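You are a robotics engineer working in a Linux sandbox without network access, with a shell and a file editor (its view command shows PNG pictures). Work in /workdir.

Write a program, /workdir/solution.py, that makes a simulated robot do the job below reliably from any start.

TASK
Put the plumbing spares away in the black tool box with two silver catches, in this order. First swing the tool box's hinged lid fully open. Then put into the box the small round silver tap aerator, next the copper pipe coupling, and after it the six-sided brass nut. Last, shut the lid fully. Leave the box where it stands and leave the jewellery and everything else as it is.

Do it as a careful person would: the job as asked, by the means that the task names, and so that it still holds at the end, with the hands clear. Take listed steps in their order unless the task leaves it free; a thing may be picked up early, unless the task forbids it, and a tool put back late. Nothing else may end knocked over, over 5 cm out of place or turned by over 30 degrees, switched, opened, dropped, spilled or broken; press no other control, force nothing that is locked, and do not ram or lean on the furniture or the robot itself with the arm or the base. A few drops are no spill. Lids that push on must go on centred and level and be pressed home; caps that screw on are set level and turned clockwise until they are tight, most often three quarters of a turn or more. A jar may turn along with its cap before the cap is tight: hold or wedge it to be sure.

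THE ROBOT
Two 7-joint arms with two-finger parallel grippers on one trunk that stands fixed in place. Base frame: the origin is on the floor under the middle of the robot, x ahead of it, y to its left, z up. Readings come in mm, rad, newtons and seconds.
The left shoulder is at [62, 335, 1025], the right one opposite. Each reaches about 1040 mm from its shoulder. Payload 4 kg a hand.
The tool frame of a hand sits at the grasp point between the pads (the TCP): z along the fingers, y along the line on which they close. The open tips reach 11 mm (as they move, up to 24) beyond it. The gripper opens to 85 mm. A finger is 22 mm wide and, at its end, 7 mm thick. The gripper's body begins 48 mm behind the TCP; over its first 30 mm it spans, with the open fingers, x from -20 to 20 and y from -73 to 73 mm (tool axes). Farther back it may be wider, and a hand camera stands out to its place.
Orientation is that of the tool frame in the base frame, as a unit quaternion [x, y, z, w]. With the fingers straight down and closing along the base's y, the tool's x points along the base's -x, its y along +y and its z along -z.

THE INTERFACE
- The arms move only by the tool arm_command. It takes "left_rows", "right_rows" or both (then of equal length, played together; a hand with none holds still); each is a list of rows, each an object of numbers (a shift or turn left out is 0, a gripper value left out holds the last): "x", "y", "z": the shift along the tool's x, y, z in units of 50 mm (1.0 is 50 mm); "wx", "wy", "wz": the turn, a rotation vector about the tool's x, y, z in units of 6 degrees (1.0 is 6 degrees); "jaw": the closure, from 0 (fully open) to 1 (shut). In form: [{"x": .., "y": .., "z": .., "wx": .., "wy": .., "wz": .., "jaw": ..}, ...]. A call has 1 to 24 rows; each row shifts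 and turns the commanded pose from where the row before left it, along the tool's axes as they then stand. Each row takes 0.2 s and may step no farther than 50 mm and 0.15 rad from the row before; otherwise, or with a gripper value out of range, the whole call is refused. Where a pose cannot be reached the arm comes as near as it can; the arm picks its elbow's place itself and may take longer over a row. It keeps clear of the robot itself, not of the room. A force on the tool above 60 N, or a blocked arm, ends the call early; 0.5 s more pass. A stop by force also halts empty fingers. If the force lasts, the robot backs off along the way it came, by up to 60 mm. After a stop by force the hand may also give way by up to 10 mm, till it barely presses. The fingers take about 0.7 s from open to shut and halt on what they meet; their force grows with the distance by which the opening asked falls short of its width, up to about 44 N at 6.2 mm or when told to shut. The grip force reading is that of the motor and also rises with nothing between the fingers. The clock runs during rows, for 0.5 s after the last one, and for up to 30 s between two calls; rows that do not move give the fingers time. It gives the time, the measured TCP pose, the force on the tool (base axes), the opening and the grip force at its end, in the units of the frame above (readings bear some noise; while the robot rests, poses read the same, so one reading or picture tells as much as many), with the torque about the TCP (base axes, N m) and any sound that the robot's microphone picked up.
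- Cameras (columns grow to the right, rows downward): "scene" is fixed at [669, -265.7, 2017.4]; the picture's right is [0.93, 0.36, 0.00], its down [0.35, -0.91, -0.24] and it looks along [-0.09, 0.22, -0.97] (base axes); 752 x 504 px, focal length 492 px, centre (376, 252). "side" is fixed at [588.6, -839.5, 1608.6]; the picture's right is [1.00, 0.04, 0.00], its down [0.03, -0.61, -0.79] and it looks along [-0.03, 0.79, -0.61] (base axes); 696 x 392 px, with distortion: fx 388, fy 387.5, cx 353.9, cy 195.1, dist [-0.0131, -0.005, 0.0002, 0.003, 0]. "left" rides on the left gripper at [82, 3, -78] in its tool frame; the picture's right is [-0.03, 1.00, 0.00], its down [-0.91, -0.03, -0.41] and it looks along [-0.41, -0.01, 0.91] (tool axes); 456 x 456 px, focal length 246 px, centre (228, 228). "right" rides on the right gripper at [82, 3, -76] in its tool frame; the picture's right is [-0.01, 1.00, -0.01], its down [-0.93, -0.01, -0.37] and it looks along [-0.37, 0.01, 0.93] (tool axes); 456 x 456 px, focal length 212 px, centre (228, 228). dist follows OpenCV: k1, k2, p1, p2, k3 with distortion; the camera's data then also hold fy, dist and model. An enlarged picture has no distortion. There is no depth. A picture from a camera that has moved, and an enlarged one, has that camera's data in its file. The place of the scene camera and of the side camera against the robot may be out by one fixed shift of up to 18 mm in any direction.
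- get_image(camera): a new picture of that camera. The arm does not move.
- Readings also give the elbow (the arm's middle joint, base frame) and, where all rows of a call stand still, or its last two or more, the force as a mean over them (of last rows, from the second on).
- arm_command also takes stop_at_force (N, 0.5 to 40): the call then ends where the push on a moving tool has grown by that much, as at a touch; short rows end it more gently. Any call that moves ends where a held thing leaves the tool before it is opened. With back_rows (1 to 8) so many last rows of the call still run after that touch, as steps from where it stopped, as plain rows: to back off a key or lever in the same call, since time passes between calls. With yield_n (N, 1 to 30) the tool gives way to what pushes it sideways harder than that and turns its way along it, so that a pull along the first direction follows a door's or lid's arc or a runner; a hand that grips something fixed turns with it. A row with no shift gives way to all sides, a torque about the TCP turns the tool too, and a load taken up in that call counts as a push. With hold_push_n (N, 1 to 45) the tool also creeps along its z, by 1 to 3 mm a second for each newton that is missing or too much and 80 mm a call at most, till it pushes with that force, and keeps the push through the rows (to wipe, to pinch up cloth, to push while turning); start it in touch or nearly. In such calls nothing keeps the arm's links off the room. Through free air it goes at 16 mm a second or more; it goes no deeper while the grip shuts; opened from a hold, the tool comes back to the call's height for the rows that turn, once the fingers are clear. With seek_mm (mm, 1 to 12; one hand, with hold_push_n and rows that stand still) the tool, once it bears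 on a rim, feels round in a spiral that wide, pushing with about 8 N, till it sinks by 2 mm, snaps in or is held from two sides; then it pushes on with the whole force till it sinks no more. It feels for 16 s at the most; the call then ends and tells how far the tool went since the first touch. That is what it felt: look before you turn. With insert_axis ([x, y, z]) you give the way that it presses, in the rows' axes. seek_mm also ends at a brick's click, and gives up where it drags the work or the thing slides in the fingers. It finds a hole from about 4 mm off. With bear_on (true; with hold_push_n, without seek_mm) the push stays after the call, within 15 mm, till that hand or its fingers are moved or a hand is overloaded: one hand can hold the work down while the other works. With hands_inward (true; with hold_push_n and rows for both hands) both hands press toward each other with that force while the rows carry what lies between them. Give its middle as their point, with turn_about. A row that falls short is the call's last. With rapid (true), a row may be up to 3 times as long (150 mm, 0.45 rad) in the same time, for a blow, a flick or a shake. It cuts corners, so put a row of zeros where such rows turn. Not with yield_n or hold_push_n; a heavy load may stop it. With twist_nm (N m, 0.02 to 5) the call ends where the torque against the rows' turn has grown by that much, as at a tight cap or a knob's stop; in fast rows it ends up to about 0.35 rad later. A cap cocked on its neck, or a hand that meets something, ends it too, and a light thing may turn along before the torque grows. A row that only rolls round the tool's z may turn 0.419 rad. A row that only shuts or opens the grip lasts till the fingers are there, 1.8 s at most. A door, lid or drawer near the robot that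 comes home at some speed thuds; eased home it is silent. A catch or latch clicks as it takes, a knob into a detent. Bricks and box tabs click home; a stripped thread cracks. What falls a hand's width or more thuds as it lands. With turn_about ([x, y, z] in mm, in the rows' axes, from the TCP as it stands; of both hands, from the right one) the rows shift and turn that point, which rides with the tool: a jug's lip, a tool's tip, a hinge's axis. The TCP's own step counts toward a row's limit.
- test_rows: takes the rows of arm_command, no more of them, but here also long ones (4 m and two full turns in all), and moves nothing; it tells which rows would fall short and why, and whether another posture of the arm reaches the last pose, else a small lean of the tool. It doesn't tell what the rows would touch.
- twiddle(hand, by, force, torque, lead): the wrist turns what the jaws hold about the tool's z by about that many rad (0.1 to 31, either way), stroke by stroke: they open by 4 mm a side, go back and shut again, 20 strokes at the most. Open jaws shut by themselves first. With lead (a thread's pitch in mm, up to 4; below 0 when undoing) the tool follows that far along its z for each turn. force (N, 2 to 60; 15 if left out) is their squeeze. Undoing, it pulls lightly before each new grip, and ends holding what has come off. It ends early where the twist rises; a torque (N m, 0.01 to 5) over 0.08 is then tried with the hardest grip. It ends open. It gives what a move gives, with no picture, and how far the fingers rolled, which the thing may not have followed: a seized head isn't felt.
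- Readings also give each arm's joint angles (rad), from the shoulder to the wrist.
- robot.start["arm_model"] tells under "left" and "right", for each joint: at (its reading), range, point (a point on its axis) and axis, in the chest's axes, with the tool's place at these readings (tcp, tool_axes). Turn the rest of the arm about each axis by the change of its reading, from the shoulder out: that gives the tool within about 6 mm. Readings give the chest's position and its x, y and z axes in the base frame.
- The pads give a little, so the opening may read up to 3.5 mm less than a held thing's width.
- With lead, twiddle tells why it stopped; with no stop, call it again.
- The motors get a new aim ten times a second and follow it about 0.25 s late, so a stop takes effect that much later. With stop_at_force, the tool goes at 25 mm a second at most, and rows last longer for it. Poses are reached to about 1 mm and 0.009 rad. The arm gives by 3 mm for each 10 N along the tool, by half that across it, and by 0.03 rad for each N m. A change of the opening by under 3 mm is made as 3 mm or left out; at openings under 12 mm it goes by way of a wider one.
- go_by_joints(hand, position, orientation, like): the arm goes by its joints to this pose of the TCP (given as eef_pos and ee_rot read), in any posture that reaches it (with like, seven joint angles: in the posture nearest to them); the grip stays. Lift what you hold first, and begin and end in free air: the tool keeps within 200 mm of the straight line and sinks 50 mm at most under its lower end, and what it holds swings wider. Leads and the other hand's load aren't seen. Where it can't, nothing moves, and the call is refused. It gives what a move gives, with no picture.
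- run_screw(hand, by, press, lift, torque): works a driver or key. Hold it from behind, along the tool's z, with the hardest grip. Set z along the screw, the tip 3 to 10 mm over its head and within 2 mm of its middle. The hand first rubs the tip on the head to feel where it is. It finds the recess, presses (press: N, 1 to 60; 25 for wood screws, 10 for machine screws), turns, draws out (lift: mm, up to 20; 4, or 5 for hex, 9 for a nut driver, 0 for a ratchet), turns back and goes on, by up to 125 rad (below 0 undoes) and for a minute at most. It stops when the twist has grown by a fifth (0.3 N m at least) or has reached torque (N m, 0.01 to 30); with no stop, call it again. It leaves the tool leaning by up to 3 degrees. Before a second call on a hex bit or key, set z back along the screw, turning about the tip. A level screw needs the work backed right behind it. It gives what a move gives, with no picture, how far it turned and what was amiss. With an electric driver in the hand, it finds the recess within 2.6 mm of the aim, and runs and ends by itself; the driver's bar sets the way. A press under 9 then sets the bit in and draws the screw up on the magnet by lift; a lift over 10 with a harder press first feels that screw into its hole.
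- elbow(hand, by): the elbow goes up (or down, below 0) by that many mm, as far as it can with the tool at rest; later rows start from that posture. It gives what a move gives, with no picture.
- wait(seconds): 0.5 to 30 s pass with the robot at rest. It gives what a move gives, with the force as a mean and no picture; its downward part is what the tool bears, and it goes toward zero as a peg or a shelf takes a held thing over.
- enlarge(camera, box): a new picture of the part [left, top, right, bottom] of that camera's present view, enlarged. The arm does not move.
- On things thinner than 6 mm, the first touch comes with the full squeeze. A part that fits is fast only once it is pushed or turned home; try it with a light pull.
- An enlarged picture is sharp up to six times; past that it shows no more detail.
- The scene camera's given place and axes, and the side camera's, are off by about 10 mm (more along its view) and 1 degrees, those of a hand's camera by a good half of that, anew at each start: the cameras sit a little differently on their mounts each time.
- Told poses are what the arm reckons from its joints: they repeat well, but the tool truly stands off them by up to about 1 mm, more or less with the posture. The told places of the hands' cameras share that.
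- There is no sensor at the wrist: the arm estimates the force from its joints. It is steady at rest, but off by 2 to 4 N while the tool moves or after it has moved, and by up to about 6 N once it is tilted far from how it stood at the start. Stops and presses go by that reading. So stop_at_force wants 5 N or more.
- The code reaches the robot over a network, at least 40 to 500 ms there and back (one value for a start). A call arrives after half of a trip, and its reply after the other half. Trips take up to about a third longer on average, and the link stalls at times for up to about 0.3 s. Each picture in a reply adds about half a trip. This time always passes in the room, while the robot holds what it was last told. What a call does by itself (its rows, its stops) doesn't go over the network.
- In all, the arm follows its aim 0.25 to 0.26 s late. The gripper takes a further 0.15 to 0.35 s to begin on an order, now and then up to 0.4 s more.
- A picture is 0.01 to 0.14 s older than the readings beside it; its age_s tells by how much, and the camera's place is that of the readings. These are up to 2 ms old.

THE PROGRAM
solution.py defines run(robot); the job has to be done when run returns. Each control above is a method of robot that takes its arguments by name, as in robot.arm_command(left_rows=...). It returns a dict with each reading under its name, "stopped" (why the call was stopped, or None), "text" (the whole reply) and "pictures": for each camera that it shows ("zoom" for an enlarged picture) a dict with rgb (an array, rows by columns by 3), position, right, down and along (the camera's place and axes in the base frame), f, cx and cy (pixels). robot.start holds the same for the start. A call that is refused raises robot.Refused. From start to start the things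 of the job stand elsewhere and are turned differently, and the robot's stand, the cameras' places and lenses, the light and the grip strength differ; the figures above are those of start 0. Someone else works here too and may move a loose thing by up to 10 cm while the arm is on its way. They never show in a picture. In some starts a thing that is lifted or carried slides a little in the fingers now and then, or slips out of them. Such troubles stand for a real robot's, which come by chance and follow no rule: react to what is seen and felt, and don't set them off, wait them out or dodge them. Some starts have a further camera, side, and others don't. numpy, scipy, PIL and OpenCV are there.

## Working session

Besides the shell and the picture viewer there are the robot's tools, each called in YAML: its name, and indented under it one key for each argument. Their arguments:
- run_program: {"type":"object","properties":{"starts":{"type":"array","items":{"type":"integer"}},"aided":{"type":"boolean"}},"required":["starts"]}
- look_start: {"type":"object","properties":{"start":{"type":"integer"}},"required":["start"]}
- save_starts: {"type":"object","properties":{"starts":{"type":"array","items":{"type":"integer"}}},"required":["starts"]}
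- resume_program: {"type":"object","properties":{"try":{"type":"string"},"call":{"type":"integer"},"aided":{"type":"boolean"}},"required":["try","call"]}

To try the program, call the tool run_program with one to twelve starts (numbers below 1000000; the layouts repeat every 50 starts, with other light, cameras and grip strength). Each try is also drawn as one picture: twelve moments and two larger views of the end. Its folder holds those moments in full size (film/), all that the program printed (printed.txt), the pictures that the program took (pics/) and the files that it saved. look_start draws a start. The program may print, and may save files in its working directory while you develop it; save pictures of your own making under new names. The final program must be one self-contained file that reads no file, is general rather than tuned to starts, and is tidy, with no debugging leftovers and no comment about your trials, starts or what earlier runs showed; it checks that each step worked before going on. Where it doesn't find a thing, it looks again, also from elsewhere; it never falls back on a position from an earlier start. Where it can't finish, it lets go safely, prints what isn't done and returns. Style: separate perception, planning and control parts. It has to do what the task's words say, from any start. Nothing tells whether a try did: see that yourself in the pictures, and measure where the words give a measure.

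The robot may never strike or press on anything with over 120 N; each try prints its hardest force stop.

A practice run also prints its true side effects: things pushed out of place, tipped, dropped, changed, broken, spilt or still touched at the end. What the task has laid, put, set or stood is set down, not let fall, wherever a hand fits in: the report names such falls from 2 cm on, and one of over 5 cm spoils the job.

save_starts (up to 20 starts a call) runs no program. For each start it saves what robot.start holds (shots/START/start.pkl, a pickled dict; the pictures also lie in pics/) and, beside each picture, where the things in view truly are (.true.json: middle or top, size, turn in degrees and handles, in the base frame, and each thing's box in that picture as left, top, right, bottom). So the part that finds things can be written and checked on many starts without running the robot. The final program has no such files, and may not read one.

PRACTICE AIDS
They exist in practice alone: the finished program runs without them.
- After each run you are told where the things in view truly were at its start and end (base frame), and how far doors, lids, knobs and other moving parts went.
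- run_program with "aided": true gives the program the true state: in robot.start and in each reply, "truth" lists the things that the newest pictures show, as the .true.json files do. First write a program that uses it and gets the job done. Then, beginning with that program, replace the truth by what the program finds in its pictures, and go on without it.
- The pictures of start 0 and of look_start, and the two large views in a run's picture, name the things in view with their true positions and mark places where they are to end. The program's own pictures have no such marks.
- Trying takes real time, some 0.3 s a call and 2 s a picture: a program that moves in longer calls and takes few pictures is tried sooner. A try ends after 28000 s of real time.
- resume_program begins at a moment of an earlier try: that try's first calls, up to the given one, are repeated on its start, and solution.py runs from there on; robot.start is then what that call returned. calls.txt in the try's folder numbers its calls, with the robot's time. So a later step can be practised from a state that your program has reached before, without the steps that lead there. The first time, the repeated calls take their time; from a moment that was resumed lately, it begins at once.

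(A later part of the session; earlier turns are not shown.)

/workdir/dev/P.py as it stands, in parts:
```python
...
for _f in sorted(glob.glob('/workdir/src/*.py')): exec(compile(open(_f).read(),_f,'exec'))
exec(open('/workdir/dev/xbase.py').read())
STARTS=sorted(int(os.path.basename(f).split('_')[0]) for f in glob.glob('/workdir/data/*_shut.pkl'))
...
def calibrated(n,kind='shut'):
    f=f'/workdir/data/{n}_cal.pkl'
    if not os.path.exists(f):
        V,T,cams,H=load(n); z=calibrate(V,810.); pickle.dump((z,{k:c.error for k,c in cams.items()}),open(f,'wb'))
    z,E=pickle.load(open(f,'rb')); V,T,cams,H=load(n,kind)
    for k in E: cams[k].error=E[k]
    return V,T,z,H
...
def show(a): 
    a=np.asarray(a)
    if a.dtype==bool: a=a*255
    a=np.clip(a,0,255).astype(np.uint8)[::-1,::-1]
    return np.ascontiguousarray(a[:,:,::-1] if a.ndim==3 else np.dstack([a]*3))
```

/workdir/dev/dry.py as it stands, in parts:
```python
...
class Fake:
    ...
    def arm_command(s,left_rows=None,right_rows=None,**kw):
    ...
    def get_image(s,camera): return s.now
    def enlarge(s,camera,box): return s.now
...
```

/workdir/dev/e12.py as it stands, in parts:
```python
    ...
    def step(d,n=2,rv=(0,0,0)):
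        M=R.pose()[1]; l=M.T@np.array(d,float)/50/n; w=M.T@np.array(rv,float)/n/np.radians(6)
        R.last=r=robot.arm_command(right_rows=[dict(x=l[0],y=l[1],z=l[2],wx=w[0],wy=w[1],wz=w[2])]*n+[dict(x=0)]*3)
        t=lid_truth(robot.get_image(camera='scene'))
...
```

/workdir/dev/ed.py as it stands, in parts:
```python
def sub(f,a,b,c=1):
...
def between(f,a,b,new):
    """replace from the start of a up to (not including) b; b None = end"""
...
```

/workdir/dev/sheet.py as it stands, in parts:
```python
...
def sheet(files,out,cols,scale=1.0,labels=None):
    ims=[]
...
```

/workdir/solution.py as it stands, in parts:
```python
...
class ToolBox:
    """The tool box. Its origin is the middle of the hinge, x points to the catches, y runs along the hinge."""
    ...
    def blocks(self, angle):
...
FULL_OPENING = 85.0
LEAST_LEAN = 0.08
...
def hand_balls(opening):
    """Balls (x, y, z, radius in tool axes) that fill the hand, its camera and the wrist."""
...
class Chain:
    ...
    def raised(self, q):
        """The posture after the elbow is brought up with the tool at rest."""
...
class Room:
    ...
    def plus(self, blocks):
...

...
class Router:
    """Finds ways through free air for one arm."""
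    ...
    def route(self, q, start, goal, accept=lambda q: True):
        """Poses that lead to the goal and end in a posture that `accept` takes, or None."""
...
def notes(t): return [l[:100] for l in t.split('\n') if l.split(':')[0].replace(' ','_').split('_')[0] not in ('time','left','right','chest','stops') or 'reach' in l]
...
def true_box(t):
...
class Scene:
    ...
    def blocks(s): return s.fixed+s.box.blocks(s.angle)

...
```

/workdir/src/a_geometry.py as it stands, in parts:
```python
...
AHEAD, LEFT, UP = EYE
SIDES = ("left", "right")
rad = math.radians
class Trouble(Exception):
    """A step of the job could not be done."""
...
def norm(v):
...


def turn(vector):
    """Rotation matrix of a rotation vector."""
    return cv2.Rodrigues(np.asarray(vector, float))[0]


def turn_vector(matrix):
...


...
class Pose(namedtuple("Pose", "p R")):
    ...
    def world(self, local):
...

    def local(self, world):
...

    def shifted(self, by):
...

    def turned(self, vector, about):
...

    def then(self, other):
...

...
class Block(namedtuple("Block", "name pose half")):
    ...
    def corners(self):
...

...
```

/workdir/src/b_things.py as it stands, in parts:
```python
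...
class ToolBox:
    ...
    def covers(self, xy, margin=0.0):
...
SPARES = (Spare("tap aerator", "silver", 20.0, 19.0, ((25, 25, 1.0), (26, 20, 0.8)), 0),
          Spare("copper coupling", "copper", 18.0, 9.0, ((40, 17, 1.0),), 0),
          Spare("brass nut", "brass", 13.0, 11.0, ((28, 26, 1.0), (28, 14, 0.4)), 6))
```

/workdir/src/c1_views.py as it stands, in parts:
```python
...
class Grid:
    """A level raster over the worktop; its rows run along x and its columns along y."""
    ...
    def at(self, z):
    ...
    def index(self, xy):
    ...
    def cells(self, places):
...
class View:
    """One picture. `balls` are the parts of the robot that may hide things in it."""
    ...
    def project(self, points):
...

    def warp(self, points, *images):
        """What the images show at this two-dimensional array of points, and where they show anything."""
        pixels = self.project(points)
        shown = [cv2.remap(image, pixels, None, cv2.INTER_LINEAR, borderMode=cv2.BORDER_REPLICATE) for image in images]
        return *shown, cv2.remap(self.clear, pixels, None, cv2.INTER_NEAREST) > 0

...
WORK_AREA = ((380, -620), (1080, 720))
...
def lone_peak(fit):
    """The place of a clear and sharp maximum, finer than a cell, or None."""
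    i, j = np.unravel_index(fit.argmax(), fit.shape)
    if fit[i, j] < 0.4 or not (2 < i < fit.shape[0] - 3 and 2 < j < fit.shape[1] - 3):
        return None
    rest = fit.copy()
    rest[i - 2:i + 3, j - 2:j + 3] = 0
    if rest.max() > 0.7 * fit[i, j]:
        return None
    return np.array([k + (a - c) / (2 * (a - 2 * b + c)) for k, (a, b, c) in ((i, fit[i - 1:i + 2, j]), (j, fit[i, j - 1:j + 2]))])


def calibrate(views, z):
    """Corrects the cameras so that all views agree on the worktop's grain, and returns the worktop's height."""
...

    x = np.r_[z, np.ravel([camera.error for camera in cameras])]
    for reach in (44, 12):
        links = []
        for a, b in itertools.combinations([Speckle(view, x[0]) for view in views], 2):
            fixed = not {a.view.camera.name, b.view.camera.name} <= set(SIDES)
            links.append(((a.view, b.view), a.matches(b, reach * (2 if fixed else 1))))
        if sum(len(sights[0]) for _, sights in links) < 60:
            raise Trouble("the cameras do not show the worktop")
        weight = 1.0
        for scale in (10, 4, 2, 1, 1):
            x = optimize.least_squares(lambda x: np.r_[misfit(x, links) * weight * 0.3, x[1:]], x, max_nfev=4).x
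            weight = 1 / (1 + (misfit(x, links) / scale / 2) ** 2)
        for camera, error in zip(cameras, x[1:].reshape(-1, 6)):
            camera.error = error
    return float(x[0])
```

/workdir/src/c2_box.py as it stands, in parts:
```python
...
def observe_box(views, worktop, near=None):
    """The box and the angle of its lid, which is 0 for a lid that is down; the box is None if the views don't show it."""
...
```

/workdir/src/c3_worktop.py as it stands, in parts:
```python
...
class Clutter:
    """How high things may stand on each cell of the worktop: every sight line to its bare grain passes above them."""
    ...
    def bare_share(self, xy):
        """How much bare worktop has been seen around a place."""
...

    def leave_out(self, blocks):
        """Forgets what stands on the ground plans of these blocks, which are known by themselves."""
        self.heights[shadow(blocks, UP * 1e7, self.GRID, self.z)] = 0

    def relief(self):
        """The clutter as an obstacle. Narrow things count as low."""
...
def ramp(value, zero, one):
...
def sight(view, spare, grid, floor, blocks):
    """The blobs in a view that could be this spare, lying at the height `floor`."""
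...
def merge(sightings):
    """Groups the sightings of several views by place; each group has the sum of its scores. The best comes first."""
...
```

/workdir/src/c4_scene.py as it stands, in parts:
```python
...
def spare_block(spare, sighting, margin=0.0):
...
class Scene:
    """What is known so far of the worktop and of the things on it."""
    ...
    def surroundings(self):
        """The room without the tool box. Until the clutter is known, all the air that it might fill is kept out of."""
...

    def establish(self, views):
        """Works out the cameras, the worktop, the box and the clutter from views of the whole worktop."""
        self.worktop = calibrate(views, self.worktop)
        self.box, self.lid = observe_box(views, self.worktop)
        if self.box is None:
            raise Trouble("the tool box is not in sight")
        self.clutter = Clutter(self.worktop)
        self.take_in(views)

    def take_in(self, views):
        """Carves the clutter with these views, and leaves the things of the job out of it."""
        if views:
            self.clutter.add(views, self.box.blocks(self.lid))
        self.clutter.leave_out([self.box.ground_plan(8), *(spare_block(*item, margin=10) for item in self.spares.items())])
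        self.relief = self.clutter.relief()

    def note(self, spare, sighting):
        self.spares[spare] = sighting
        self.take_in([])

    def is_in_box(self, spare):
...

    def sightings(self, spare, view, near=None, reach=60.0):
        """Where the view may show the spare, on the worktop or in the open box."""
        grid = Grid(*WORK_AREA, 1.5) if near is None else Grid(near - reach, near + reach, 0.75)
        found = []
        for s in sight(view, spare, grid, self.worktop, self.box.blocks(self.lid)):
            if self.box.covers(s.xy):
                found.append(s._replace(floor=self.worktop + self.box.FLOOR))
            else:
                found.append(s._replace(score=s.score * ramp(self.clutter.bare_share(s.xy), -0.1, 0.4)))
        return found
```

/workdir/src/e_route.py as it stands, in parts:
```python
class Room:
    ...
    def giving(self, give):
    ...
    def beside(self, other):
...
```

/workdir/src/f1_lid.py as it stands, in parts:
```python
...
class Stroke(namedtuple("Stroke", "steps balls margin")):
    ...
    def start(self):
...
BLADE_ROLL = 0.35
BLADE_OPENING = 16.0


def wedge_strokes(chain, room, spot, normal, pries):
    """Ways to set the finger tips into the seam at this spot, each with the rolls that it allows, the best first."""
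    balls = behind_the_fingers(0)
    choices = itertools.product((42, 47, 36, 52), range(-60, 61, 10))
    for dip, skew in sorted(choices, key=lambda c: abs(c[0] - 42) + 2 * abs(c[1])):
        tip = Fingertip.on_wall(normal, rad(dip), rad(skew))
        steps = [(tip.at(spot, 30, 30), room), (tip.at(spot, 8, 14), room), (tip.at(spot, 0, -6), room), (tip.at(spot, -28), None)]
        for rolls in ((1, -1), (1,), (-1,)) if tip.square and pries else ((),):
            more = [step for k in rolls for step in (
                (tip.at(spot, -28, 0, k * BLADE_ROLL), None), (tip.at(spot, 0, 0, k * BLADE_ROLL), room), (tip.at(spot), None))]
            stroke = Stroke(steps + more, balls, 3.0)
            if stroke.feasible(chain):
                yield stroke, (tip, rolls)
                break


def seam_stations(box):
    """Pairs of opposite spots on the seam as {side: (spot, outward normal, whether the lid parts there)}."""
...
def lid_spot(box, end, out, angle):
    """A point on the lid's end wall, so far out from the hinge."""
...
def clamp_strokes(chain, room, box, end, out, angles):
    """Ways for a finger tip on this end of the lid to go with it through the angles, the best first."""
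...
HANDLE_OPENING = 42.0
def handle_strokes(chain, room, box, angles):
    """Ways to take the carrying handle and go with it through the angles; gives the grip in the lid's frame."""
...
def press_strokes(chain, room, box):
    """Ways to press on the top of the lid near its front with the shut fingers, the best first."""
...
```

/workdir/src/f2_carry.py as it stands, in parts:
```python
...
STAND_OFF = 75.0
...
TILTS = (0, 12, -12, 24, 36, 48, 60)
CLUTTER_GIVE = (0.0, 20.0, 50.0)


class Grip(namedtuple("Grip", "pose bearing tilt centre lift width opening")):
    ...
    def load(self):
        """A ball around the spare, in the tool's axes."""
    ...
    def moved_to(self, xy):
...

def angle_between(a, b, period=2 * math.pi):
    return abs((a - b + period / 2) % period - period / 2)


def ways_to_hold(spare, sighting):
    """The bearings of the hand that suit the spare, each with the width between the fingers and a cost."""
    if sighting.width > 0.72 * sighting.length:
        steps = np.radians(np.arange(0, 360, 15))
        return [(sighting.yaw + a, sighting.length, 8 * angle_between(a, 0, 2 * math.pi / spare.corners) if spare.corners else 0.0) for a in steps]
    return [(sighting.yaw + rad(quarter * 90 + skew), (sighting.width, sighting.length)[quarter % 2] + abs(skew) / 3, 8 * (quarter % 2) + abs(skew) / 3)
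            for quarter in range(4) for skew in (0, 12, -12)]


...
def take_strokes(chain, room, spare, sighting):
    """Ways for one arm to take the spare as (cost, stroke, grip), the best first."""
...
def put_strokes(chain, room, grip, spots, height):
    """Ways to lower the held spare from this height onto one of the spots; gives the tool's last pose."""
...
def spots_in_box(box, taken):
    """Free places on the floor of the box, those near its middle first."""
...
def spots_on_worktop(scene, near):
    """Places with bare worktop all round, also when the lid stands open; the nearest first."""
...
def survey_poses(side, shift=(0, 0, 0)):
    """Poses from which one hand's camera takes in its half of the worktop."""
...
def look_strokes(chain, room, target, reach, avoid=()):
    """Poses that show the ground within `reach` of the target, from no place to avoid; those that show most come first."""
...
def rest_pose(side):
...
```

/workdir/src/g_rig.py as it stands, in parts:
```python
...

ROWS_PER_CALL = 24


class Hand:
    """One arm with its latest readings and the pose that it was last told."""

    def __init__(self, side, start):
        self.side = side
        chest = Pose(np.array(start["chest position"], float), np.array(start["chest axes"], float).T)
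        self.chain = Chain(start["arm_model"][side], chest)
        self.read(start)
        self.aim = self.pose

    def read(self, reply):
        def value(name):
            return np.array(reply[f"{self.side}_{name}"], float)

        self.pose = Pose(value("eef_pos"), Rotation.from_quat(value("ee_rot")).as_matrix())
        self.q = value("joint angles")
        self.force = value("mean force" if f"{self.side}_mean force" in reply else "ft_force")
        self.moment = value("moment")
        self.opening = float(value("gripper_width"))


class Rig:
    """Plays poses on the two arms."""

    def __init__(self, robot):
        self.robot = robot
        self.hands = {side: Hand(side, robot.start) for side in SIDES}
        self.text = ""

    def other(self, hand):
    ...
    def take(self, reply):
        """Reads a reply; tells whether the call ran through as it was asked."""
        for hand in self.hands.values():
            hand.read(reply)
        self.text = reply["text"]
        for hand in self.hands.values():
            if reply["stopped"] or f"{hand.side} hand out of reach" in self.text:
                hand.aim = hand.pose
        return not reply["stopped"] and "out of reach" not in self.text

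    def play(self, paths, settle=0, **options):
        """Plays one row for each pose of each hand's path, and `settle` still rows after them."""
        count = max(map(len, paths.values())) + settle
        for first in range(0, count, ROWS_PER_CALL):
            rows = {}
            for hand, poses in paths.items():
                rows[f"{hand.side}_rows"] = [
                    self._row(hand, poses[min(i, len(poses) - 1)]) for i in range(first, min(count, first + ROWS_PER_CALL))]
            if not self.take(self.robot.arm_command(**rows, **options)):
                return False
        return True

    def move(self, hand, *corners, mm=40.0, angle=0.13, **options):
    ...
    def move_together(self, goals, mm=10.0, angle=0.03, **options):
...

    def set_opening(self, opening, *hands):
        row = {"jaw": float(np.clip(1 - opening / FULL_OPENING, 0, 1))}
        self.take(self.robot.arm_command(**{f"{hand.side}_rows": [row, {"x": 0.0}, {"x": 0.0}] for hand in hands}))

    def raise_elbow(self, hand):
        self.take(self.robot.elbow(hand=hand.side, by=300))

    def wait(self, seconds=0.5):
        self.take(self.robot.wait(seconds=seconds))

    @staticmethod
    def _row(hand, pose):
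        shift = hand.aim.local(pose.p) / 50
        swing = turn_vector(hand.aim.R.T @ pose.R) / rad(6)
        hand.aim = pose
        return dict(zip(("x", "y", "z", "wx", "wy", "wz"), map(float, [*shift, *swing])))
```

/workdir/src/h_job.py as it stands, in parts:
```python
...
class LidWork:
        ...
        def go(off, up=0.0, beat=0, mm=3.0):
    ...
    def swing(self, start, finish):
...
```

```bash
cd /workdir/dev && cat > /tmp/e.py <<'E'
import sys; sys.path.insert(0,'/workdir/dev')
from ed import *
sub('src/g_rig.py','''class Hand:
    """One arm with its latest readings and the pose that it was last told."""
''','''class Slip(Trouble):
    """What a hand held has left it."""


class Hand:
    """One arm with its latest readings, the pose that it was last told and a ball around what it holds."""
''')
sub('src/g_rig.py','ROWS_PER_CALL = 24\n','ROWS_PER_CALL = 24\nEMPTY_OPENING = 7.0\n')
sub('src/g_rig.py','''        self.aim = self.pose

    def read''','''        self.aim, self.load = self.pose, None

    def read''')
sub('src/g_rig.py','''        self.moment = value("moment")
        self.opening = float(value("gripper_width"))
''','''        self.opening = float(value("gripper_width"))

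    def balls(self):
        return np.vstack([hand_balls(self.opening)] + ([] if self.load is None else [self.load]))

    def body(self):
        return self.chain.balls(self.q, self.balls())
''')
sub('src/g_rig.py','''        self.text = ""
''','''        self.clicked = False
''')
between('src/g_rig.py','''        for hand in self.hands.values():
            hand.read(reply)''','    def play(','''        text = reply["text"]
        self.clicked |= "click" in text
        for hand in self.hands.values():
            hand.read(reply)
            if reply["stopped"] or f"{hand.side} hand out of reach" in text:
                hand.aim = hand.pose
        for hand in self.hands.values():
            if hand.load is not None and hand.opening < EMPTY_OPENING:
                hand.load = None
                raise Slip("a spare slipped out of the fingers")
        return not reply["stopped"] and "out of reach" not in text

''')
between('src/g_rig.py','    def set_opening','    def raise_elbow','''    def withdraw(self, goals, mm=5.0):
        """Moves away from a contact, again if the call is cut short as the load comes off."""
        return any(self.move_together(goals, mm=mm, angle=0.06, settle=1) for _ in range(3))

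    def set_opening(self, opening, *hands):
        rows = [{"jaw": float(np.clip(1 - opening / FULL_OPENING, 0, 1))}, {"x": 0.0}, {"x": 0.0}]
        if any(abs(hand.opening - opening) > 2 for hand in hands):
            self.take(self.robot.arm_command(**{f"{hand.side}_rows": rows for hand in hands}))

''')
between('src/g_rig.py','    def wait(','    @staticmethod','''    def picture(self, camera, window=None):
        if window is None:
            return self.robot.get_image(camera=camera)["pictures"][camera]
        return self.robot.enlarge(camera=camera, box=window)["pictures"]["zoom"]

''')
sub('src/f2_carry.py','CLUTTER_GIVE = (0.0, 20.0, 50.0)\n','')
sub('src/c1_views.py','''    def warp(self, points''','''    def window(self, points):
        """The part of the picture that holds these points, as [left, top, right, bottom], or None if that is little."""
        pixels = np.clip(self.project(points), 0, self.clear.shape[::-1])
        return [int(v) for v in (*pixels.min(axis=0), *pixels.max(axis=0))] if np.ptp(pixels, axis=0).min() > 40 else None

    def warp(self, points''')
E
python /tmp/e.py; rm ../src/h_job.py
cat > ../src/h1_look.py <<'E'
class Mover:
    """Takes the arms through free air."""

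    def __init__(self, rig, scene):
        self.rig, self.scene = rig, scene

    def travel(self, hand, goal, accept=lambda q: True):
        """Goes to the goal; tells whether the arm got there in a posture that `accept` takes."""
        for _ in range(3):
            if abs(hand.q[2]) > 0.7 and hand.q[1] > LEAST_LEAN:
                self.rig.raise_elbow(hand)
            hand.aim = hand.pose
            router = Router(hand.chain, hand.balls(), self.scene.room().beside(self.rig.other(hand).body()))
            path = router.route(hand.q, hand.aim, goal, lambda q: accept(q) or accept(hand.chain.raised(q)))
            if path is None:
                return False
            if self.rig.play({hand: path}, settle=2):
                if not accept(hand.q):
                    self.rig.raise_elbow(hand)
                return accept(hand.q)
        return False

    def begin(self, hand, choices, tries=6):
        """Goes to the start of the first stroke that can be reached and returns what came with it."""
        for stroke, detail in itertools.islice(choices, tries):
            if self.travel(hand, stroke.start, functools.partial(stroke.works_from, hand.chain)):
                return detail
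        return None

    def rest(self, *hands):
        """Takes these arms, or both, out of the way."""
        for hand in 2 * list(hands or self.rig.hands.values()):
            if norm(hand.aim.p - rest_pose(hand.side).p) > 20:
                self.travel(hand, rest_pose(hand.side))


# ----------------------------------------------------------------------------
# Control: looking
# ----------------------------------------------------------------------------


class Looker:
    """Takes the cameras to where they see, and keeps the scene up to date."""

    def __init__(self, rig, mover, scene):
        self.rig, self.mover, self.scene = rig, mover, scene

    def snap(self, camera, window=None):
        robot = np.vstack([hand.body() for hand in self.rig.hands.values()])
        return View(self.scene.cameras[camera], self.rig.picture(camera, window), robot)

    def survey(self):
        """Finds the worktop, the box, the clutter and the spares."""
        views = self._sweep()
        if not self.scene.establish(views):
            views += self._sweep(shift=(-40, 40, 30))
            if not self.scene.establish(views):
                raise Trouble("the tool box is not in sight")
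        for spare in SPARES:
            if not self._pick_out(spare, views):
                self.search(spare)

    def search(self, spare, near=None):
        """Looks from one place after another till the spare is found."""
        self.scene.spares.pop(spare, None)
        for views in self._lookouts(near):
            self.scene.take_in(views)
            if self._pick_out(spare, views):
                return True
        return False

    def look_at(self, xy, reach, count=2):
        """Views of the ground around a place, each from another side."""
        target, views = np.array([*xy, self.scene.worktop]), []
        for _ in range(count):
            for hand in sorted(self.rig.hands.values(), key=lambda h: norm(h.chain.shoulder - target) + norm(h.pose.p - target) / 4):
                poses = list(itertools.islice(look_strokes(hand.chain, self.scene.room(), target, reach, [v.pose.p for v in views]), 4))
                if poses:
                    self.mover.rest(self.rig.other(hand))
                    if self.mover.begin(hand, poses):
                        self.rig.set_opening(FULL_OPENING, hand)
                        views.append(self.snap(hand.side))
                        break
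        return views

    def check_box(self):
        """Sees anew where the box stands and how far its lid is open."""
        views = self._from_above([self.scene.box.centre], 380) + self.look_at(self.scene.box.centre, 200)
        if not self.scene.update_box(views) and not self.scene.update_box(self._sweep()):
            raise Trouble("the tool box is not in sight")

    def _sweep(self, shift=(0, 0, 0)):
        self.mover.rest()
        self.rig.set_opening(FULL_OPENING, *self.rig.hands.values())
        views = [self.snap("scene")]
        for hand in self.rig.hands.values():
            views += [self.snap(hand.side) for pose in survey_poses(hand.side, shift) if self.mover.travel(hand, pose)]
            self.mover.rest(hand)
        return views

    def _from_above(self, places, reach):
        """Enlarged views of these places from the camera over the scene."""
        self.mover.rest()
        whole = self.snap("scene")
        windows = [whole.window(Grid(xy - reach, xy + reach + 1, reach).at(self.scene.worktop).reshape(-1, 3)) for xy in places]
        return [self.snap("scene", window) for window in windows if window]

    def _lookouts(self, near):
        box = self.scene.box
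        if near is not None:
            yield self.look_at(near, 130)
        yield self._from_above([np.array([720, y]) for y in (-380, 0, 380)], 280)
        for x, y in ((200, 120), (200, -120), (0, -290), (-200, -120), (-200, 120), (0, 290)):
            xy = box.pose.world([box.MIDDLE + x, y, 0])[:2]
            if self.scene.clutter.is_behind_edge(xy, -60):
                yield self.look_at(xy, 90)
        if self.scene.lid > box.AJAR:
            yield self.look_at(box.centre, 150)
        yield self._sweep()

    def _pick_out(self, spare, views):
        """Notes where the views show the spare, after a closer look if they leave a doubt; tells whether they do."""
        candidates = self.scene.candidates(spare, views)
        if stands_out(candidates):
            self.scene.note(spare, candidates[0])
            return True
        for candidate in candidates[:3]:
            closer = self.look_at(candidate.xy, 50)
            self.scene.take_in(closer)
            proven = self.scene.candidates(spare, closer, candidate.xy)
            if stands_out(proven):
                self.scene.note(spare, proven[0])
                return True
        return False


E
cat > ../src/h2_lid.py <<'E'
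# ----------------------------------------------------------------------------
# Control: the lid
# ----------------------------------------------------------------------------

CLUTTER_GIVES = (0.0, 25.0, 60.0)
PRY_DEPTH, PRY_FORCE = 17.0, 27.0
CLAMP_DEPTH = 15.0
PRESS_FORCE = 42.0


def eased(first, last):
    """Angles from first to last that begin and end slowly."""
    n = max(4, math.ceil(abs(last - first) / rad(2.4)))
    return first + (last - first) * (1 - np.cos(np.pi * np.arange(1, n + 1) / n)) / 2


class Pry:
    """Squeezes the box from two sides with the edges of the finger tips in the seam, and twists them like blades."""

    def __init__(self, rig, blades):
        self.rig, self.blades = rig, blades
        self.lift = {hand: 0.0 for hand in blades}
        self.sag = {hand: np.zeros(3) for hand in blades}

    def run(self):
        """Tells whether the blades have sunk in, as they do when the catch lets go."""
        self._go(7, 14, mm=10)
        idle = {hand: hand.force for hand in self.blades}
        self._go(-8, 14)
        self._go(-8, -12)
        light = self._span()
        self.lift = {hand: (self._touch(hand) - blade.spot) @ UP for hand, blade in self.blades.items()}
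        self._go(-PRY_DEPTH)
        push = np.mean([(hand.force - idle[hand]) @ blade.tip.normal for hand, blade in self.blades.items()])
        depth = float(np.clip(PRY_DEPTH * PRY_FORCE / max(push, 1.0), PRY_DEPTH, 28))
        for hand, blade in self.blades.items():
            self.lift[hand] += float(np.clip(0.5 * ((hand.force - idle[hand]) @ UP + 1), -2, 3))
            self.sag[hand] = turn_vector(blade.tip.R @ hand.pose.R.T) * depth / PRY_DEPTH * UP
        self._go(-depth)
        sunk = max(self._span() - 3.5, light - 7)
        for twist in range(4):
            if self._span() > sunk:
                self._go(-depth, twist=twist)
                self._go(-depth)
        freed = self._span() <= sunk
        self.rig.withdraw({hand: blade.tip.at(blade.spot, 25, 8) for hand, blade in self.blades.items()})
        return freed

    def _touch(self, hand):
        return hand.pose.world(self.blades[hand].tip.point)

    def _span(self):
        return sum(self._touch(hand) @ blade.tip.normal for hand, blade in self.blades.items())

    def _go(self, off, up=0.0, twist=None, mm=3.0):
        goals = {}
        for hand, (tip, spot, rolls) in self.blades.items():
            roll = BLADE_ROLL * rolls[twist % len(rolls)] if rolls and twist is not None else 0.0
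            goal = tip.at(spot, off, up + self.lift[hand], roll)
            goals[hand] = goal.turned(self.sag[hand], goal.world(tip.point))
        if not self.rig.move_together(goals, mm=mm, angle=0.05, settle=3):
            self.rig.move_together(goals, mm=mm, angle=0.05, settle=3)


class LidWork:
    """Opens and shuts the lid."""

    def __init__(self, rig, mover, looker, scene):
        self.rig, self.mover, self.looker, self.scene = rig, mover, looker, scene
        self.hands = list(rig.hands.values())

    def open(self):
        for _ in range(4):
            if self.scene.lid == 0:
                self._unlatch()
            if self.scene.lid > 0:
                self._swing(ToolBox.OPEN)
            self.looker.check_box()
            if self.scene.lid > ToolBox.OPEN - rad(5):
                return
        raise Trouble("the lid does not come fully open")

    def shut(self):
        self.looker.check_box()
        self.rig.clicked = False
        for _ in range(3):
            if self.scene.lid > 0:
                self._swing(0.0)
                self.looker.check_box()
            if self.scene.lid == 0 and self._press_home():
                return
        raise Trouble("the lid's catch does not take")

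    def _rooms(self):
        return [self.scene.surroundings().giving(give) for give in CLUTTER_GIVES]

    def _take_places(self, choices, opening):
        """Brings each hand to the start of one of its strokes and returns what came with them, or None."""
        choices = {hand: list(itertools.islice(strokes, 4)) for hand, strokes in choices.items()}
        if not all(choices.values()):
            return None
        for hand in set(self.hands) - set(choices):
            self.mover.rest(hand)
        self.rig.set_opening(opening, *choices)
        chosen = {hand: self.mover.begin(hand, strokes) for hand, strokes in choices.items()}
        chosen = {hand: chosen[hand] or self.mover.begin(hand, strokes) for hand, strokes in choices.items()}
        return chosen if all(chosen.values()) else None

    def _unlatch(self):
        box = self.scene.box
        for room, station in itertools.product(self._rooms(), seam_stations(box)):
            choices = {h: list(itertools.islice(wedge_strokes(h.chain, room.plus(box.blocks(0)), *station[h.side]), 4)) for h in self.hands}
            blades = any(blade.rolls for strokes in choices.values() for _, blade in strokes[:1]) and self._take_places(choices, 0)
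            if blades:
                self.rig.set_opening(BLADE_OPENING, *[hand for hand, blade in blades.items() if blade.rolls])
                if Pry(self.rig, blades).run():
                    self.scene.lid = box.AJAR
                return
        raise Trouble("the hands cannot get at the lid's seam")

    def _swing(self, finish):
        angles = np.linspace(self.scene.lid, finish, 8)
        if not any(swing(room, angles) for room in self._rooms() for swing in (self._swing_between_hands, self._swing_by_handle)):
            raise Trouble("the hands cannot follow the lid")
        self.scene.lid = finish

    def _swing_between_hands(self, room, angles):
        box = self.scene.box
        ends = {hand: np.sign(box.along @ LEFT) * (1 if hand.side == "left" else -1) for hand in self.hands}
        for out in (165, 140, 115):
            tips = self._take_places({h: clamp_strokes(h.chain, room, box, ends[h], out, angles) for h in self.hands}, 0)
            if tips:
                break
        else:
            return False

        def poses(angle, off):
            return {hand: tip.at(lid_spot(box, ends[hand], out, angle), off) for hand, tip in tips.items()}

        opening = angles[-1] > angles[0]
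        first = angles[0] + rad(2.5) * opening
        last = angles[-1] + (rad(1.5) if opening else -rad(1.0))
        self.rig.move_together(poses(angles[0] - rad(1.5) * opening, 6))
        self.rig.move_together(poses(first, -CLAMP_DEPTH), mm=3, settle=2)
        arc = [poses(angle, -CLAMP_DEPTH) for angle in eased(first, last)]
        self.rig.play({hand: [step[hand] for step in arc] for hand in tips}, settle=2)
        self.rig.withdraw({hand: tip.at(hand.pose.world(tip.point), 30) for hand, tip in tips.items()})
        return True

    def _swing_by_handle(self, room, angles):
        box = self.scene.box
        for hand in sorted(self.hands, key=lambda h: h.chain.shoulder @ box.front):
            chosen = self._take_places({hand: handle_strokes(hand.chain, room, box, angles)}, HANDLE_OPENING)
            if chosen:
                break
        else:
            return False
        grip = chosen[hand]
        last = angles[-1] - rad(3.0) * (angles[-1] < angles[0])
        self.rig.move(hand, box.lid(angles[0]).then(grip), mm=8, settle=1)
        self.rig.set_opening(0, hand)
        if abs(hand.opening - box.HANDLE_WIDTH) < 6:
            self.rig.play({hand: [box.lid(angle).then(grip) for angle in eased(angles[0], last)]}, settle=2)
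        self.rig.set_opening(HANDLE_OPENING, hand)
        self.rig.withdraw({hand: hand.aim.shifted(hand.aim.R @ grip.R.T @ UP * 45)})
        return True

    def _press_home(self):
        """Presses on the lid, harder till its catch has been heard to take; tells whether it has."""
        box = self.scene.box
        front = box.pose.world([box.FRONT, 0, 0])
        for room, hand in itertools.product(self._rooms(), sorted(self.hands, key=lambda h: norm(h.chain.shoulder - front))):
            chosen = self._take_places({hand: press_strokes(hand.chain, room, box)}, 0)
            if chosen:
                break
        else:
            raise Trouble("no hand can press on the lid")
        tip, spot = chosen[hand]
        self.rig.move(hand, tip.at(spot, 14), mm=10, settle=3)
        idle = hand.force
        for depth in range(2, 33, 5):
            self.rig.move(hand, tip.at(spot, -depth), mm=3, settle=3)
            if (hand.force - idle) @ UP > (12 if self.rig.clicked else PRESS_FORCE):
                break
        self.rig.withdraw({hand: tip.at(spot, 45)})
        return self.rig.clicked


E
cat > ../src/h3_spares.py <<'E'
# ----------------------------------------------------------------------------
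# Control: the spares
# ----------------------------------------------------------------------------

OVER_THE_RIM = 165.0
EASY_COST, AWKWARD_COST = 15.0, 25.0
Fetch = namedtuple("Fetch", "cost hand stroke grip")


class SpareWork:
    """Picks the spares up and sets them down."""

    def __init__(self, rig, mover, looker, scene):
        self.rig, self.mover, self.looker, self.scene = rig, mover, looker, scene

    def clear_the_lid(self):
        """Moves aside any spare that would be hard to get at under the open lid."""
        scene = self.scene
        for spare in SPARES:
            for _ in range(4):
                if spare not in scene.spares:
                    break
                later, now = (self._cost(spare, scene.spares[spare], lid) for lid in (ToolBox.OPEN, scene.lid))
                if later <= max(AWKWARD_COST, now + 10) or self._set_aside(spare):
                    break

    def put_away(self, spare):
        scene = self.scene
        for _ in range(10):
            if spare not in scene.spares and not self.looker.search(spare):
                raise Trouble(f"the {spare.name} is not in sight")
            if self._cost(spare, scene.spares[spare], scene.lid) > AWKWARD_COST:
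                scene.take_in(self.looker.look_at(scene.spares[spare].xy, 90))
            spots = spots_in_box(scene.box, [s.xy for other, s in scene.spares.items() if other != spare])
            fetches = self._fetches(spare, scene.spares[spare], scene.lid, spots)
            if not fetches:
                self._set_aside(spare)
            elif self._carry(spare, fetches, spots, OVER_THE_RIM) and scene.is_in_box(spare):
                return
        raise Trouble(f"the {spare.name} cannot be brought into the box")

    def _fetches(self, spare, sighting, lid, spots=None):
        """The best ways to take the spare with the lid at this angle, by a hand that can also reach one of the spots."""
        room = self.scene.surroundings().plus(self.scene.box.blocks(lid)).giving(30)
        found = []
        for hand in self.rig.hands.values():
            for cost, stroke, grip in itertools.islice(take_strokes(hand.chain, room, spare, sighting), 3):
                if spots is not None and not next(put_strokes(hand.chain, room, grip, spots, OVER_THE_RIM), None):
                    break
                found.append(Fetch(cost, hand, stroke, grip))
        return sorted(found, key=lambda fetch: fetch.cost + norm(fetch.hand.pose.p - fetch.grip.centre) / 300)

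    def _cost(self, spare, sighting, lid, spots=None):
        return min((fetch.cost for fetch in self._fetches(spare, sighting, lid, spots)), default=math.inf)

    def _set_aside(self, spare):
        """Carries the spare to a bare place from which it can easily go into the box."""
        scene, sighting = self.scene, self.scene.spares[spare]
        inside = spots_in_box(scene.box, [])[:9]
        handy = (spot for spot in spots_on_worktop(scene, sighting.xy)
                 if self._cost(spare, sighting._replace(xy=spot[:2]), ToolBox.OPEN, inside) < EASY_COST)
        spots = list(itertools.islice(handy, 4))
        return self._carry(spare, self._fetches(spare, sighting, scene.lid, spots), spots, STAND_OFF)

    def _carry(self, spare, fetches, spots, height):
        """Takes the spare to one of the spots and sees where it lies afterwards; tells whether it was set down."""
        for _, hand, stroke, grip in fetches:
            self.mover.rest(self.rig.other(hand))
            if self.mover.begin(hand, [(stroke, grip)]):
                break
        else:
            raise Trouble(f"no hand can get at the {spare.name}")
        self.rig.set_opening(grip.opening, hand)
        expected = self.scene.spares[spare]
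        if not self.looker.confirm(spare, hand, expected.xy) or not lie_alike(self.scene.spares[spare], expected):
            return False
        grip = grip.moved_to(self.scene.spares.pop(spare).xy)
        try:
            if self._take(hand, grip):
                place = self._put(hand, grip, spots, height)
                if not self.looker.confirm(spare, hand, place[:2]) and spare not in self.scene.spares:
                    self.scene.note(spare, expected._replace(xy=place[:2], floor=place[2] - grip.lift))
                return True
        except Slip:
            self.rig.withdraw({hand: hand.pose.shifted(UP * 30)})
        self.looker.search(spare, hand.pose.p[:2])
        return False

    def _take(self, hand, grip):
        """Goes in from the stand-off, grips and comes back; tells whether the fingers hold something of the right width."""
        self.rig.move(hand, grip.pose.shifted(-grip.pose.R[:, 2] * 38), mm=15, settle=1)
        if self.rig.move(hand, grip.pose, mm=5, stop_at_force=10) or norm(hand.pose.p - grip.pose.p) < 4:
            self.rig.set_opening(0, hand)
            if EMPTY_OPENING < hand.opening < grip.width + 7:
                hand.load = grip.load
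            else:
                self.rig.set_opening(grip.opening, hand)
        self.rig.withdraw({hand: grip.stand_off}, mm=15)
        return hand.load is not None

    def _put(self, hand, grip, spots, height):
        """Sets the held spare down on one of the spots, or else back where it was; returns where its centre is."""
        room = self.scene.room().giving(30)
        pose = self.mover.begin(hand, put_strokes(hand.chain, room, grip, spots, height), tries=12)
        if pose is None:
            if not self.mover.travel(hand, grip.stand_off):
                raise Trouble("a hand finds no way to set its spare down")
            pose = grip.pose
        above = hand.aim
        self.rig.withdraw({hand: pose.shifted(UP * 20)}, mm=20)
        for _ in range(3):
            self.rig.move(hand, pose.shifted(-UP * 9), mm=2, stop_at_force=6)
            if hand.pose.p[2] < pose.p[2] + 6:
                break
        place = hand.pose.world(grip.load[:3])
        hand.load = None
        self.rig.set_opening(hand.opening + 14, hand)
        self.rig.withdraw({hand: above}, mm=20)
        return place


# ----------------------------------------------------------------------------
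# The job
# ----------------------------------------------------------------------------


def run(robot):
    rig, scene = Rig(robot), Scene()
    mover = Mover(rig, scene)
    looker = Looker(rig, mover, scene)
    lid, spares = LidWork(rig, mover, looker, scene), SpareWork(rig, mover, looker, scene)
    steps = [("find the box and the spares", looker.survey),
             ("make room for the lid", spares.clear_the_lid),
             ("open the lid", lid.open),
             *[(f"put the {spare.name} into the box", functools.partial(spares.put_away, spare)) for spare in SPARES],
             ("shut the lid", lid.shut)]
    try:
        while steps:
            steps[0][1]()
            steps.pop(0)
        print("The spares are in the tool box and its lid is shut.")
    except (Trouble, robot.Refused) as trouble:
        print(f"Stopped: {trouble}. Not done: {'; '.join(name for name, _ in steps)}.")
    mover.rest()
E
cat > /tmp/e.py <<'E'
import sys; sys.path.insert(0,'/workdir/dev')
from ed import *
sub('src/h1_look.py','''    def look_at(self''','''    def confirm(self, spare, hand, xy):
        """Tells whether the hand's camera shows the spare near this place. If it does not, the spare is searched for."""
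        seen = self.scene.candidates(spare, [self.snap(hand.side)], xy)
        if seen:
            self.scene.note(spare, seen[0])
        else:
            self.search(spare, xy)
        return bool(seen)

    def look_at(self''')
between('src/c4_scene.py','    def establish','    def take_in','''    def establish(self, views):
        """Works out the cameras, the worktop, the box and the clutter from views of the whole worktop; tells whether it could."""
        height = calibrate(views, self.worktop)
        if height is None:
            return False
        self.worktop = height
        if not self.update_box(views):
            return False
        self.clutter = Clutter(self.worktop)
        self.take_in(views)
        return True

    def update_box(self, views):
        box, lid = observe_box(views, self.worktop, self.box)
        if box:
            self.box, self.lid = box, lid
        return box is not None

''')
sub('src/c1_views.py','''            raise Trouble("the cameras do not show the worktop")''','''            return None''')
between('src/c4_scene.py','    def sightings',None,'''    def candidates(self, spare, views, near=None):
        """Where the views may show the spare, on the worktop or in the open box; the likeliest place first."""
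        grid = Grid(*WORK_AREA, 1.5) if near is None else Grid(near - 60, near + 60, 0.75)
        found = []
        for s in merge([s for view in views for s in sight(view, spare, grid, self.worktop, self.box.blocks(self.lid))]):
            if self.box.covers(s.xy):
                found.append(s._replace(floor=self.worktop + self.box.FLOOR))
            else:
                found.append(s._replace(score=s.score * ramp(self.clutter.bare_share(s.xy), -0.1, 0.4)))
        return sorted((s for s in found if s.score > 0.15), key=lambda s: -s.score)


def stands_out(candidates):
    """Whether the first of the candidates is surely the spare."""
    scores = [s.score for s in candidates] + [0, 0]
    return scores[0] > 0.8 + 1.5 * scores[1]


def lie_alike(a, b):
    """Whether a grip that suits one sighting suits the other."""
    return norm(a.xy - b.xy) < 10 and (a.width > 0.72 * a.length or angle_between(a.yaw, b.yaw, math.pi) < rad(12))


''')
sub('src/c3_worktop.py','''    def leave_out(''','''    def is_behind_edge(self, xy, by):
        return xy[0] > self.front_edge[self.GRID.cells(xy)[1]] + by

    def leave_out(''')
between('src/f2_carry.py','def angle_between','def ways_to_hold','')
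sub('src/a_geometry.py','def turn(vector)','''def angle_between(a, b, period=2 * math.pi):
    return abs((a - b + period / 2) % period - period / 2)


def turn(vector)''')
sub('src/f1_lid.py','BLADE_OPENING = 16.0\n','BLADE_OPENING = 16.0\nBlade = namedtuple("Blade", "tip spot rolls")\n')
sub('src/f1_lid.py','yield stroke, (tip, rolls)','yield stroke, Blade(tip, spot, rolls)')
E
python /tmp/e.py
cat > xlog.py <<'E'


# ---- development logging ----
import time as _time
NAMES=dict(zip([s.name for s in SPARES],('scaled tap aerator','copper coupling','brass union nut')))
REC=dict(shots=[],events=[]); TRUE={}; PHASE=['survey']; DETAIL=[]
def log(*a): DETAIL.append(' '.join(str(x) for x in a))
def say(*a): print(*a); log(*a)
def wrap(cls,name,after=None,before=None):
    f=getattr(cls,name)
    def g(s,*a,**k):
        if before: before(s,*a,**k)
        r=f(s,*a,**k)
        if after: after(s,r,*a,**k)
        return r
    setattr(cls,name,g)
def picture(s,camera,window=None):
    r=s.robot.get_image(camera=camera) if window is None else s.robot.enlarge(camera=camera,box=window)
    pic=r['pictures'][camera if window is None else 'zoom']
    for t in r.get('truth') or []: TRUE[t['name']]=t
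    REC['shots'].append(dict(side=camera,zoom=window,pic=pic,truth=list(TRUE.values()),seen=[t['name'] for t in r.get('truth') or []],phase=PHASE[0],balls=np.vstack([h.body() for h in s.hands.values()]),qs={k:h.q for k,h in s.hands.items()}))
    return pic
Rig.picture=picture
def _snap(s,v,*a): v.n=len(REC['shots'])-1
wrap(Looker,'snap',_snap)
def _box(s,ok,views):
    REC['events'].append(('box',[v.n for v in views]))
    t=TRUE.get('tool box lid')
    if t and ok:
        B=true_box(t); REC.setdefault('B0',B); e=B.local(s.box.pose.world([106.5,0,0]))-[106.5,0,0]; dy=math.degrees(turn_vector(B.R.T@s.box.pose.R)[2]); mv=norm(B.p-REC['B0'].p)
        (say if np.abs(e).max()>3.5 or abs(dy)>.8 or mv>8 or abs(math.degrees(s.lid)-t['now'])>3 else log)('box err',e.round(1),'%.1f lid %.0f/%.1f moved %.0f'%(dy,math.degrees(s.lid),t['now'],mv))
    else: (log if ok else say)('box',ok,ok and (s.box.centre.round(),round(math.degrees(s.box.yaw),1),round(math.degrees(s.lid))))
wrap(Scene,'update_box',_box)
def _cand(s,r,spare,views,near=None):
    REC['events'].append(('cand',spare.name,[v.n for v in views],near))
    t=TRUE.get(NAMES[spare.name]); c=np.array(t['centre'][:2]) if t else 0
    odd=not r or (t and norm(r[0].xy-c)>5)
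    (say if odd else log)('cand',spare.name[-4:],[v.n for v in views][-2:],[('%.2f'%x.score,(x.xy-c).round(1).tolist(),'%dx%d'%(x.length,x.width)) for x in r[:2]],t and round(t['centre'][2]-s.worktop,1))
wrap(Scene,'candidates',_cand)
wrap(Looker,'search',before=lambda s,sp,near=None: say('SEARCH',sp.name,near))
wrap(Mover,'travel',lambda s,r,h,g,*a: r or say('no travel',PHASE[0],h.side,g.p.round()))
wrap(Pry,'run',lambda s,r:(log if r else say)('pry',r))
wrap(Pry,'_go',lambda s,r,*a,**k: log(' go',a,k,'span %.1f'%s._span(),[((s._touch(h)-b.spot)[2].round(1),h.force.round().tolist()) for h,b in s.blades.items()]))
wrap(LidWork,'open',before=lambda s:PHASE.__setitem__(0,'open'))
wrap(LidWork,'shut',before=lambda s:PHASE.__setitem__(0,'shut'))
wrap(LidWork,'_swing_between_hands',lambda s,r,room,a: r and (say if room.give else log)('between hands',room.give))
wrap(LidWork,'_swing_by_handle',lambda s,r,room,a: r and (say if room.give else log)('by handle',room.give))
wrap(LidWork,'_press_home',lambda s,r:(log if r else say)('press',r))
wrap(SpareWork,'put_away',before=lambda s,sp:PHASE.__setitem__(0,sp.name))
wrap(SpareWork,'_set_aside',before=lambda s,sp:say('ASIDE',sp.name))
wrap(SpareWork,'_carry',before=lambda s,sp,f,*a:(say if not f or f[0].cost>15 else log)('carry',sp.name,[(x.hand.side,round(x.cost),x.grip.tilt,round(x.grip.width),round(x.grip.opening)) for x in f[:1]]))
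wrap(SpareWork,'_take',lambda s,r,h,g:(log if r else say)('take',r,h.opening))
wrap(SpareWork,'_put',lambda s,r,h,g,*a:log('put at floor %.1f'%(r[2]-g.lift-s.scene.worktop)))
def _tk(s,reply):
    log('  t%.0f'%reply['time'],*['%s %s f%s w%.1f'%(k[0],np.round(reply[k+'_eef_pos']).astype(int),np.round(reply[k+'_ft_force']).astype(int),reply[k+'_gripper_width']) for k in SIDES],*notes(reply['text']))
    if reply['stopped'] and 'grown' not in str(reply['stopped']) and 'touch' not in str(reply['stopped']) or ('out of reach' in reply['text'] and 'row 1' not in reply['text']):
        print('STOP',PHASE[0],round(reply['time']),[n[:60] for n in notes(reply['text'])])
Rig.take=_take; wrap(Rig,'take',before=_tk)
_run=run
def run(robot):
    t=_time.process_time()
    for x in robot.start.get('truth') or []: TRUE[x['name']]=x
    try: _run(robot)
    finally:
        REC['start']={k:v for k,v in robot.start.items() if k!='pictures'}; REC.pop('B0',0)
        log('cpu %.0f s, %d pictures'%(_time.process_time()-t,len(REC['shots'])))
        pickle.dump(REC,open('rec.pkl','wb')); open('detail.txt','w').write('\n'.join(DETAIL))
E
./mk.sh xlog && python -c "
import runpy; runpy.run_path('/workdir/solution.py')"
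cat > tplan.py <<'E'
from P import *
class FR: pass
for n in [int(a) for a in sys.argv[1:]] or STARTS:
    V,T,z,H=calibrated(n); sc=Scene(); sc.worktop=z; sc.update_box(V); sc.clutter=Clutter(z); sc.take_in(V)
    for sp in SPARES:
        c=sc.candidates(sp,V); sc.note(sp,c[0])
    rig=FR(); rig.hands=H; w=SpareWork(rig,None,None,sc); out=[]
    for sp in SPARES:
        t=time.time(); F=w._fetches(sp,sc.spares[sp],ToolBox.OPEN,spots_in_box(sc.box,[]))
        out.append('%s %.0f/%.0f %.1fs'%([(f.hand.side[0],round(f.cost),f.grip.tilt,round(f.grip.opening)) for f in F[:1]],w._cost(sp,sc.spares[sp],ToolBox.OPEN),w._cost(sp,sc.spares[sp],0),time.time()-t))
    print(n,sc.lid,*out,len(spots_on_worktop(sc,sc.box.centre)))
E
python tplan.py
```

```text
50 0.0 [('r', 4, 24, 47)] 4/4 0.3s [('r', 3, 12, 37)] 3/3 0.3s [('l', 1, 12, 50)] 1/1 0.4s 150
51 0.0 [] 1/1 0.5s [] inf/inf 0.1s [] 9/18 0.6s 179
57 0.0 [('l', 0, 0, 45)] 0/0 0.4s [('l', 16, 48, 61)] 15/0 0.2s [('l', 3, 24, 48)] 2/2 0.2s 144
65 0.0 [] 9/9 0.3s [('l', 12, 24, 61)] 9/9 0.3s [] 4/4 0.2s 165
66 0.0 [('r', 1, 12, 46)] 1/1 0.4s [('l', 3, 24, 38)] 3/3 0.3s [('l', 0, 12, 49)] 0/0 0.5s 149
79 0.0 [('r', 1, 12, 45)] 1/1 0.3s [('r', 5, 36, 38)] 5/5 0.2s [] inf/inf 0.1s 139
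```

```bash
cd /workdir/dev && cat >> P.py <<'E'
def scene_of(V,z):
    sc=Scene(); sc.worktop=z; sc.update_box(V); sc.clutter=Clutter(z); sc.take_in(V)
    for sp in SPARES:
        c=sc.candidates(sp,V)
        if c: sc.note(sp,c[0])
    return sc
def draw(sc,view=None):
    G=Clutter.GRID
    im=cv2.applyColorMap((np.searchsorted(Clutter.LEVELS,sc.relief.heights)*28).astype(np.uint8),cv2.COLORMAP_TURBO)
    for b in sc.box.blocks(ToolBox.OPEN)+[spare_block(*i) for i in sc.spares.items()]:
        cv2.polylines(im,[cv2.convexHull(G.index(b.corners()[:,:2])[:,::-1].round().astype(np.int32))],True,(255,255,255) if b.name!='lid' else (0,255,255))
    return np.ascontiguousarray(im[::-1,::-1])
E
cat > /tmp/v.py <<'E'
import sys; sys.path.insert(0,'/workdir/dev')
from P import *
ims=[]
for n in (51,65,79):
    V,T,z,H=calibrated(n); sc=scene_of(V,z); print(n,sc.box.centre.round(),round(math.degrees(sc.box.yaw)),[(s.xy.round(),round(math.degrees(s.yaw))) for s in sc.spares.values()],H['left'].chain.upper+H['left'].chain.fore)
    ims+=[draw(sc),show(V[0].warp(Clutter.GRID.at(z),V[0].rgb)[0]*1.3)]
sheet(ims,'/workdir/view/s.png',2,1)
E
python /tmp/v.py
```

```text
51 [723. -34.] 358 [(array([ 778., -434.]), -42), (array([ 863., -147.]), 3), (array([ 690., -267.]), 25)] 735.3810591046938
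65 [715. 102.] 32 [(array([ 759., -156.]), -19), (array([ 634., -224.]), 83), (array([ 812., -260.]), 20)] 735.1635380539647
79 [710. 135.] 177 [(array([ 724., -181.]), 7), (array([ 596., -296.]), 35), (array([888., -35.]), 11)] 735.2453702905827
```

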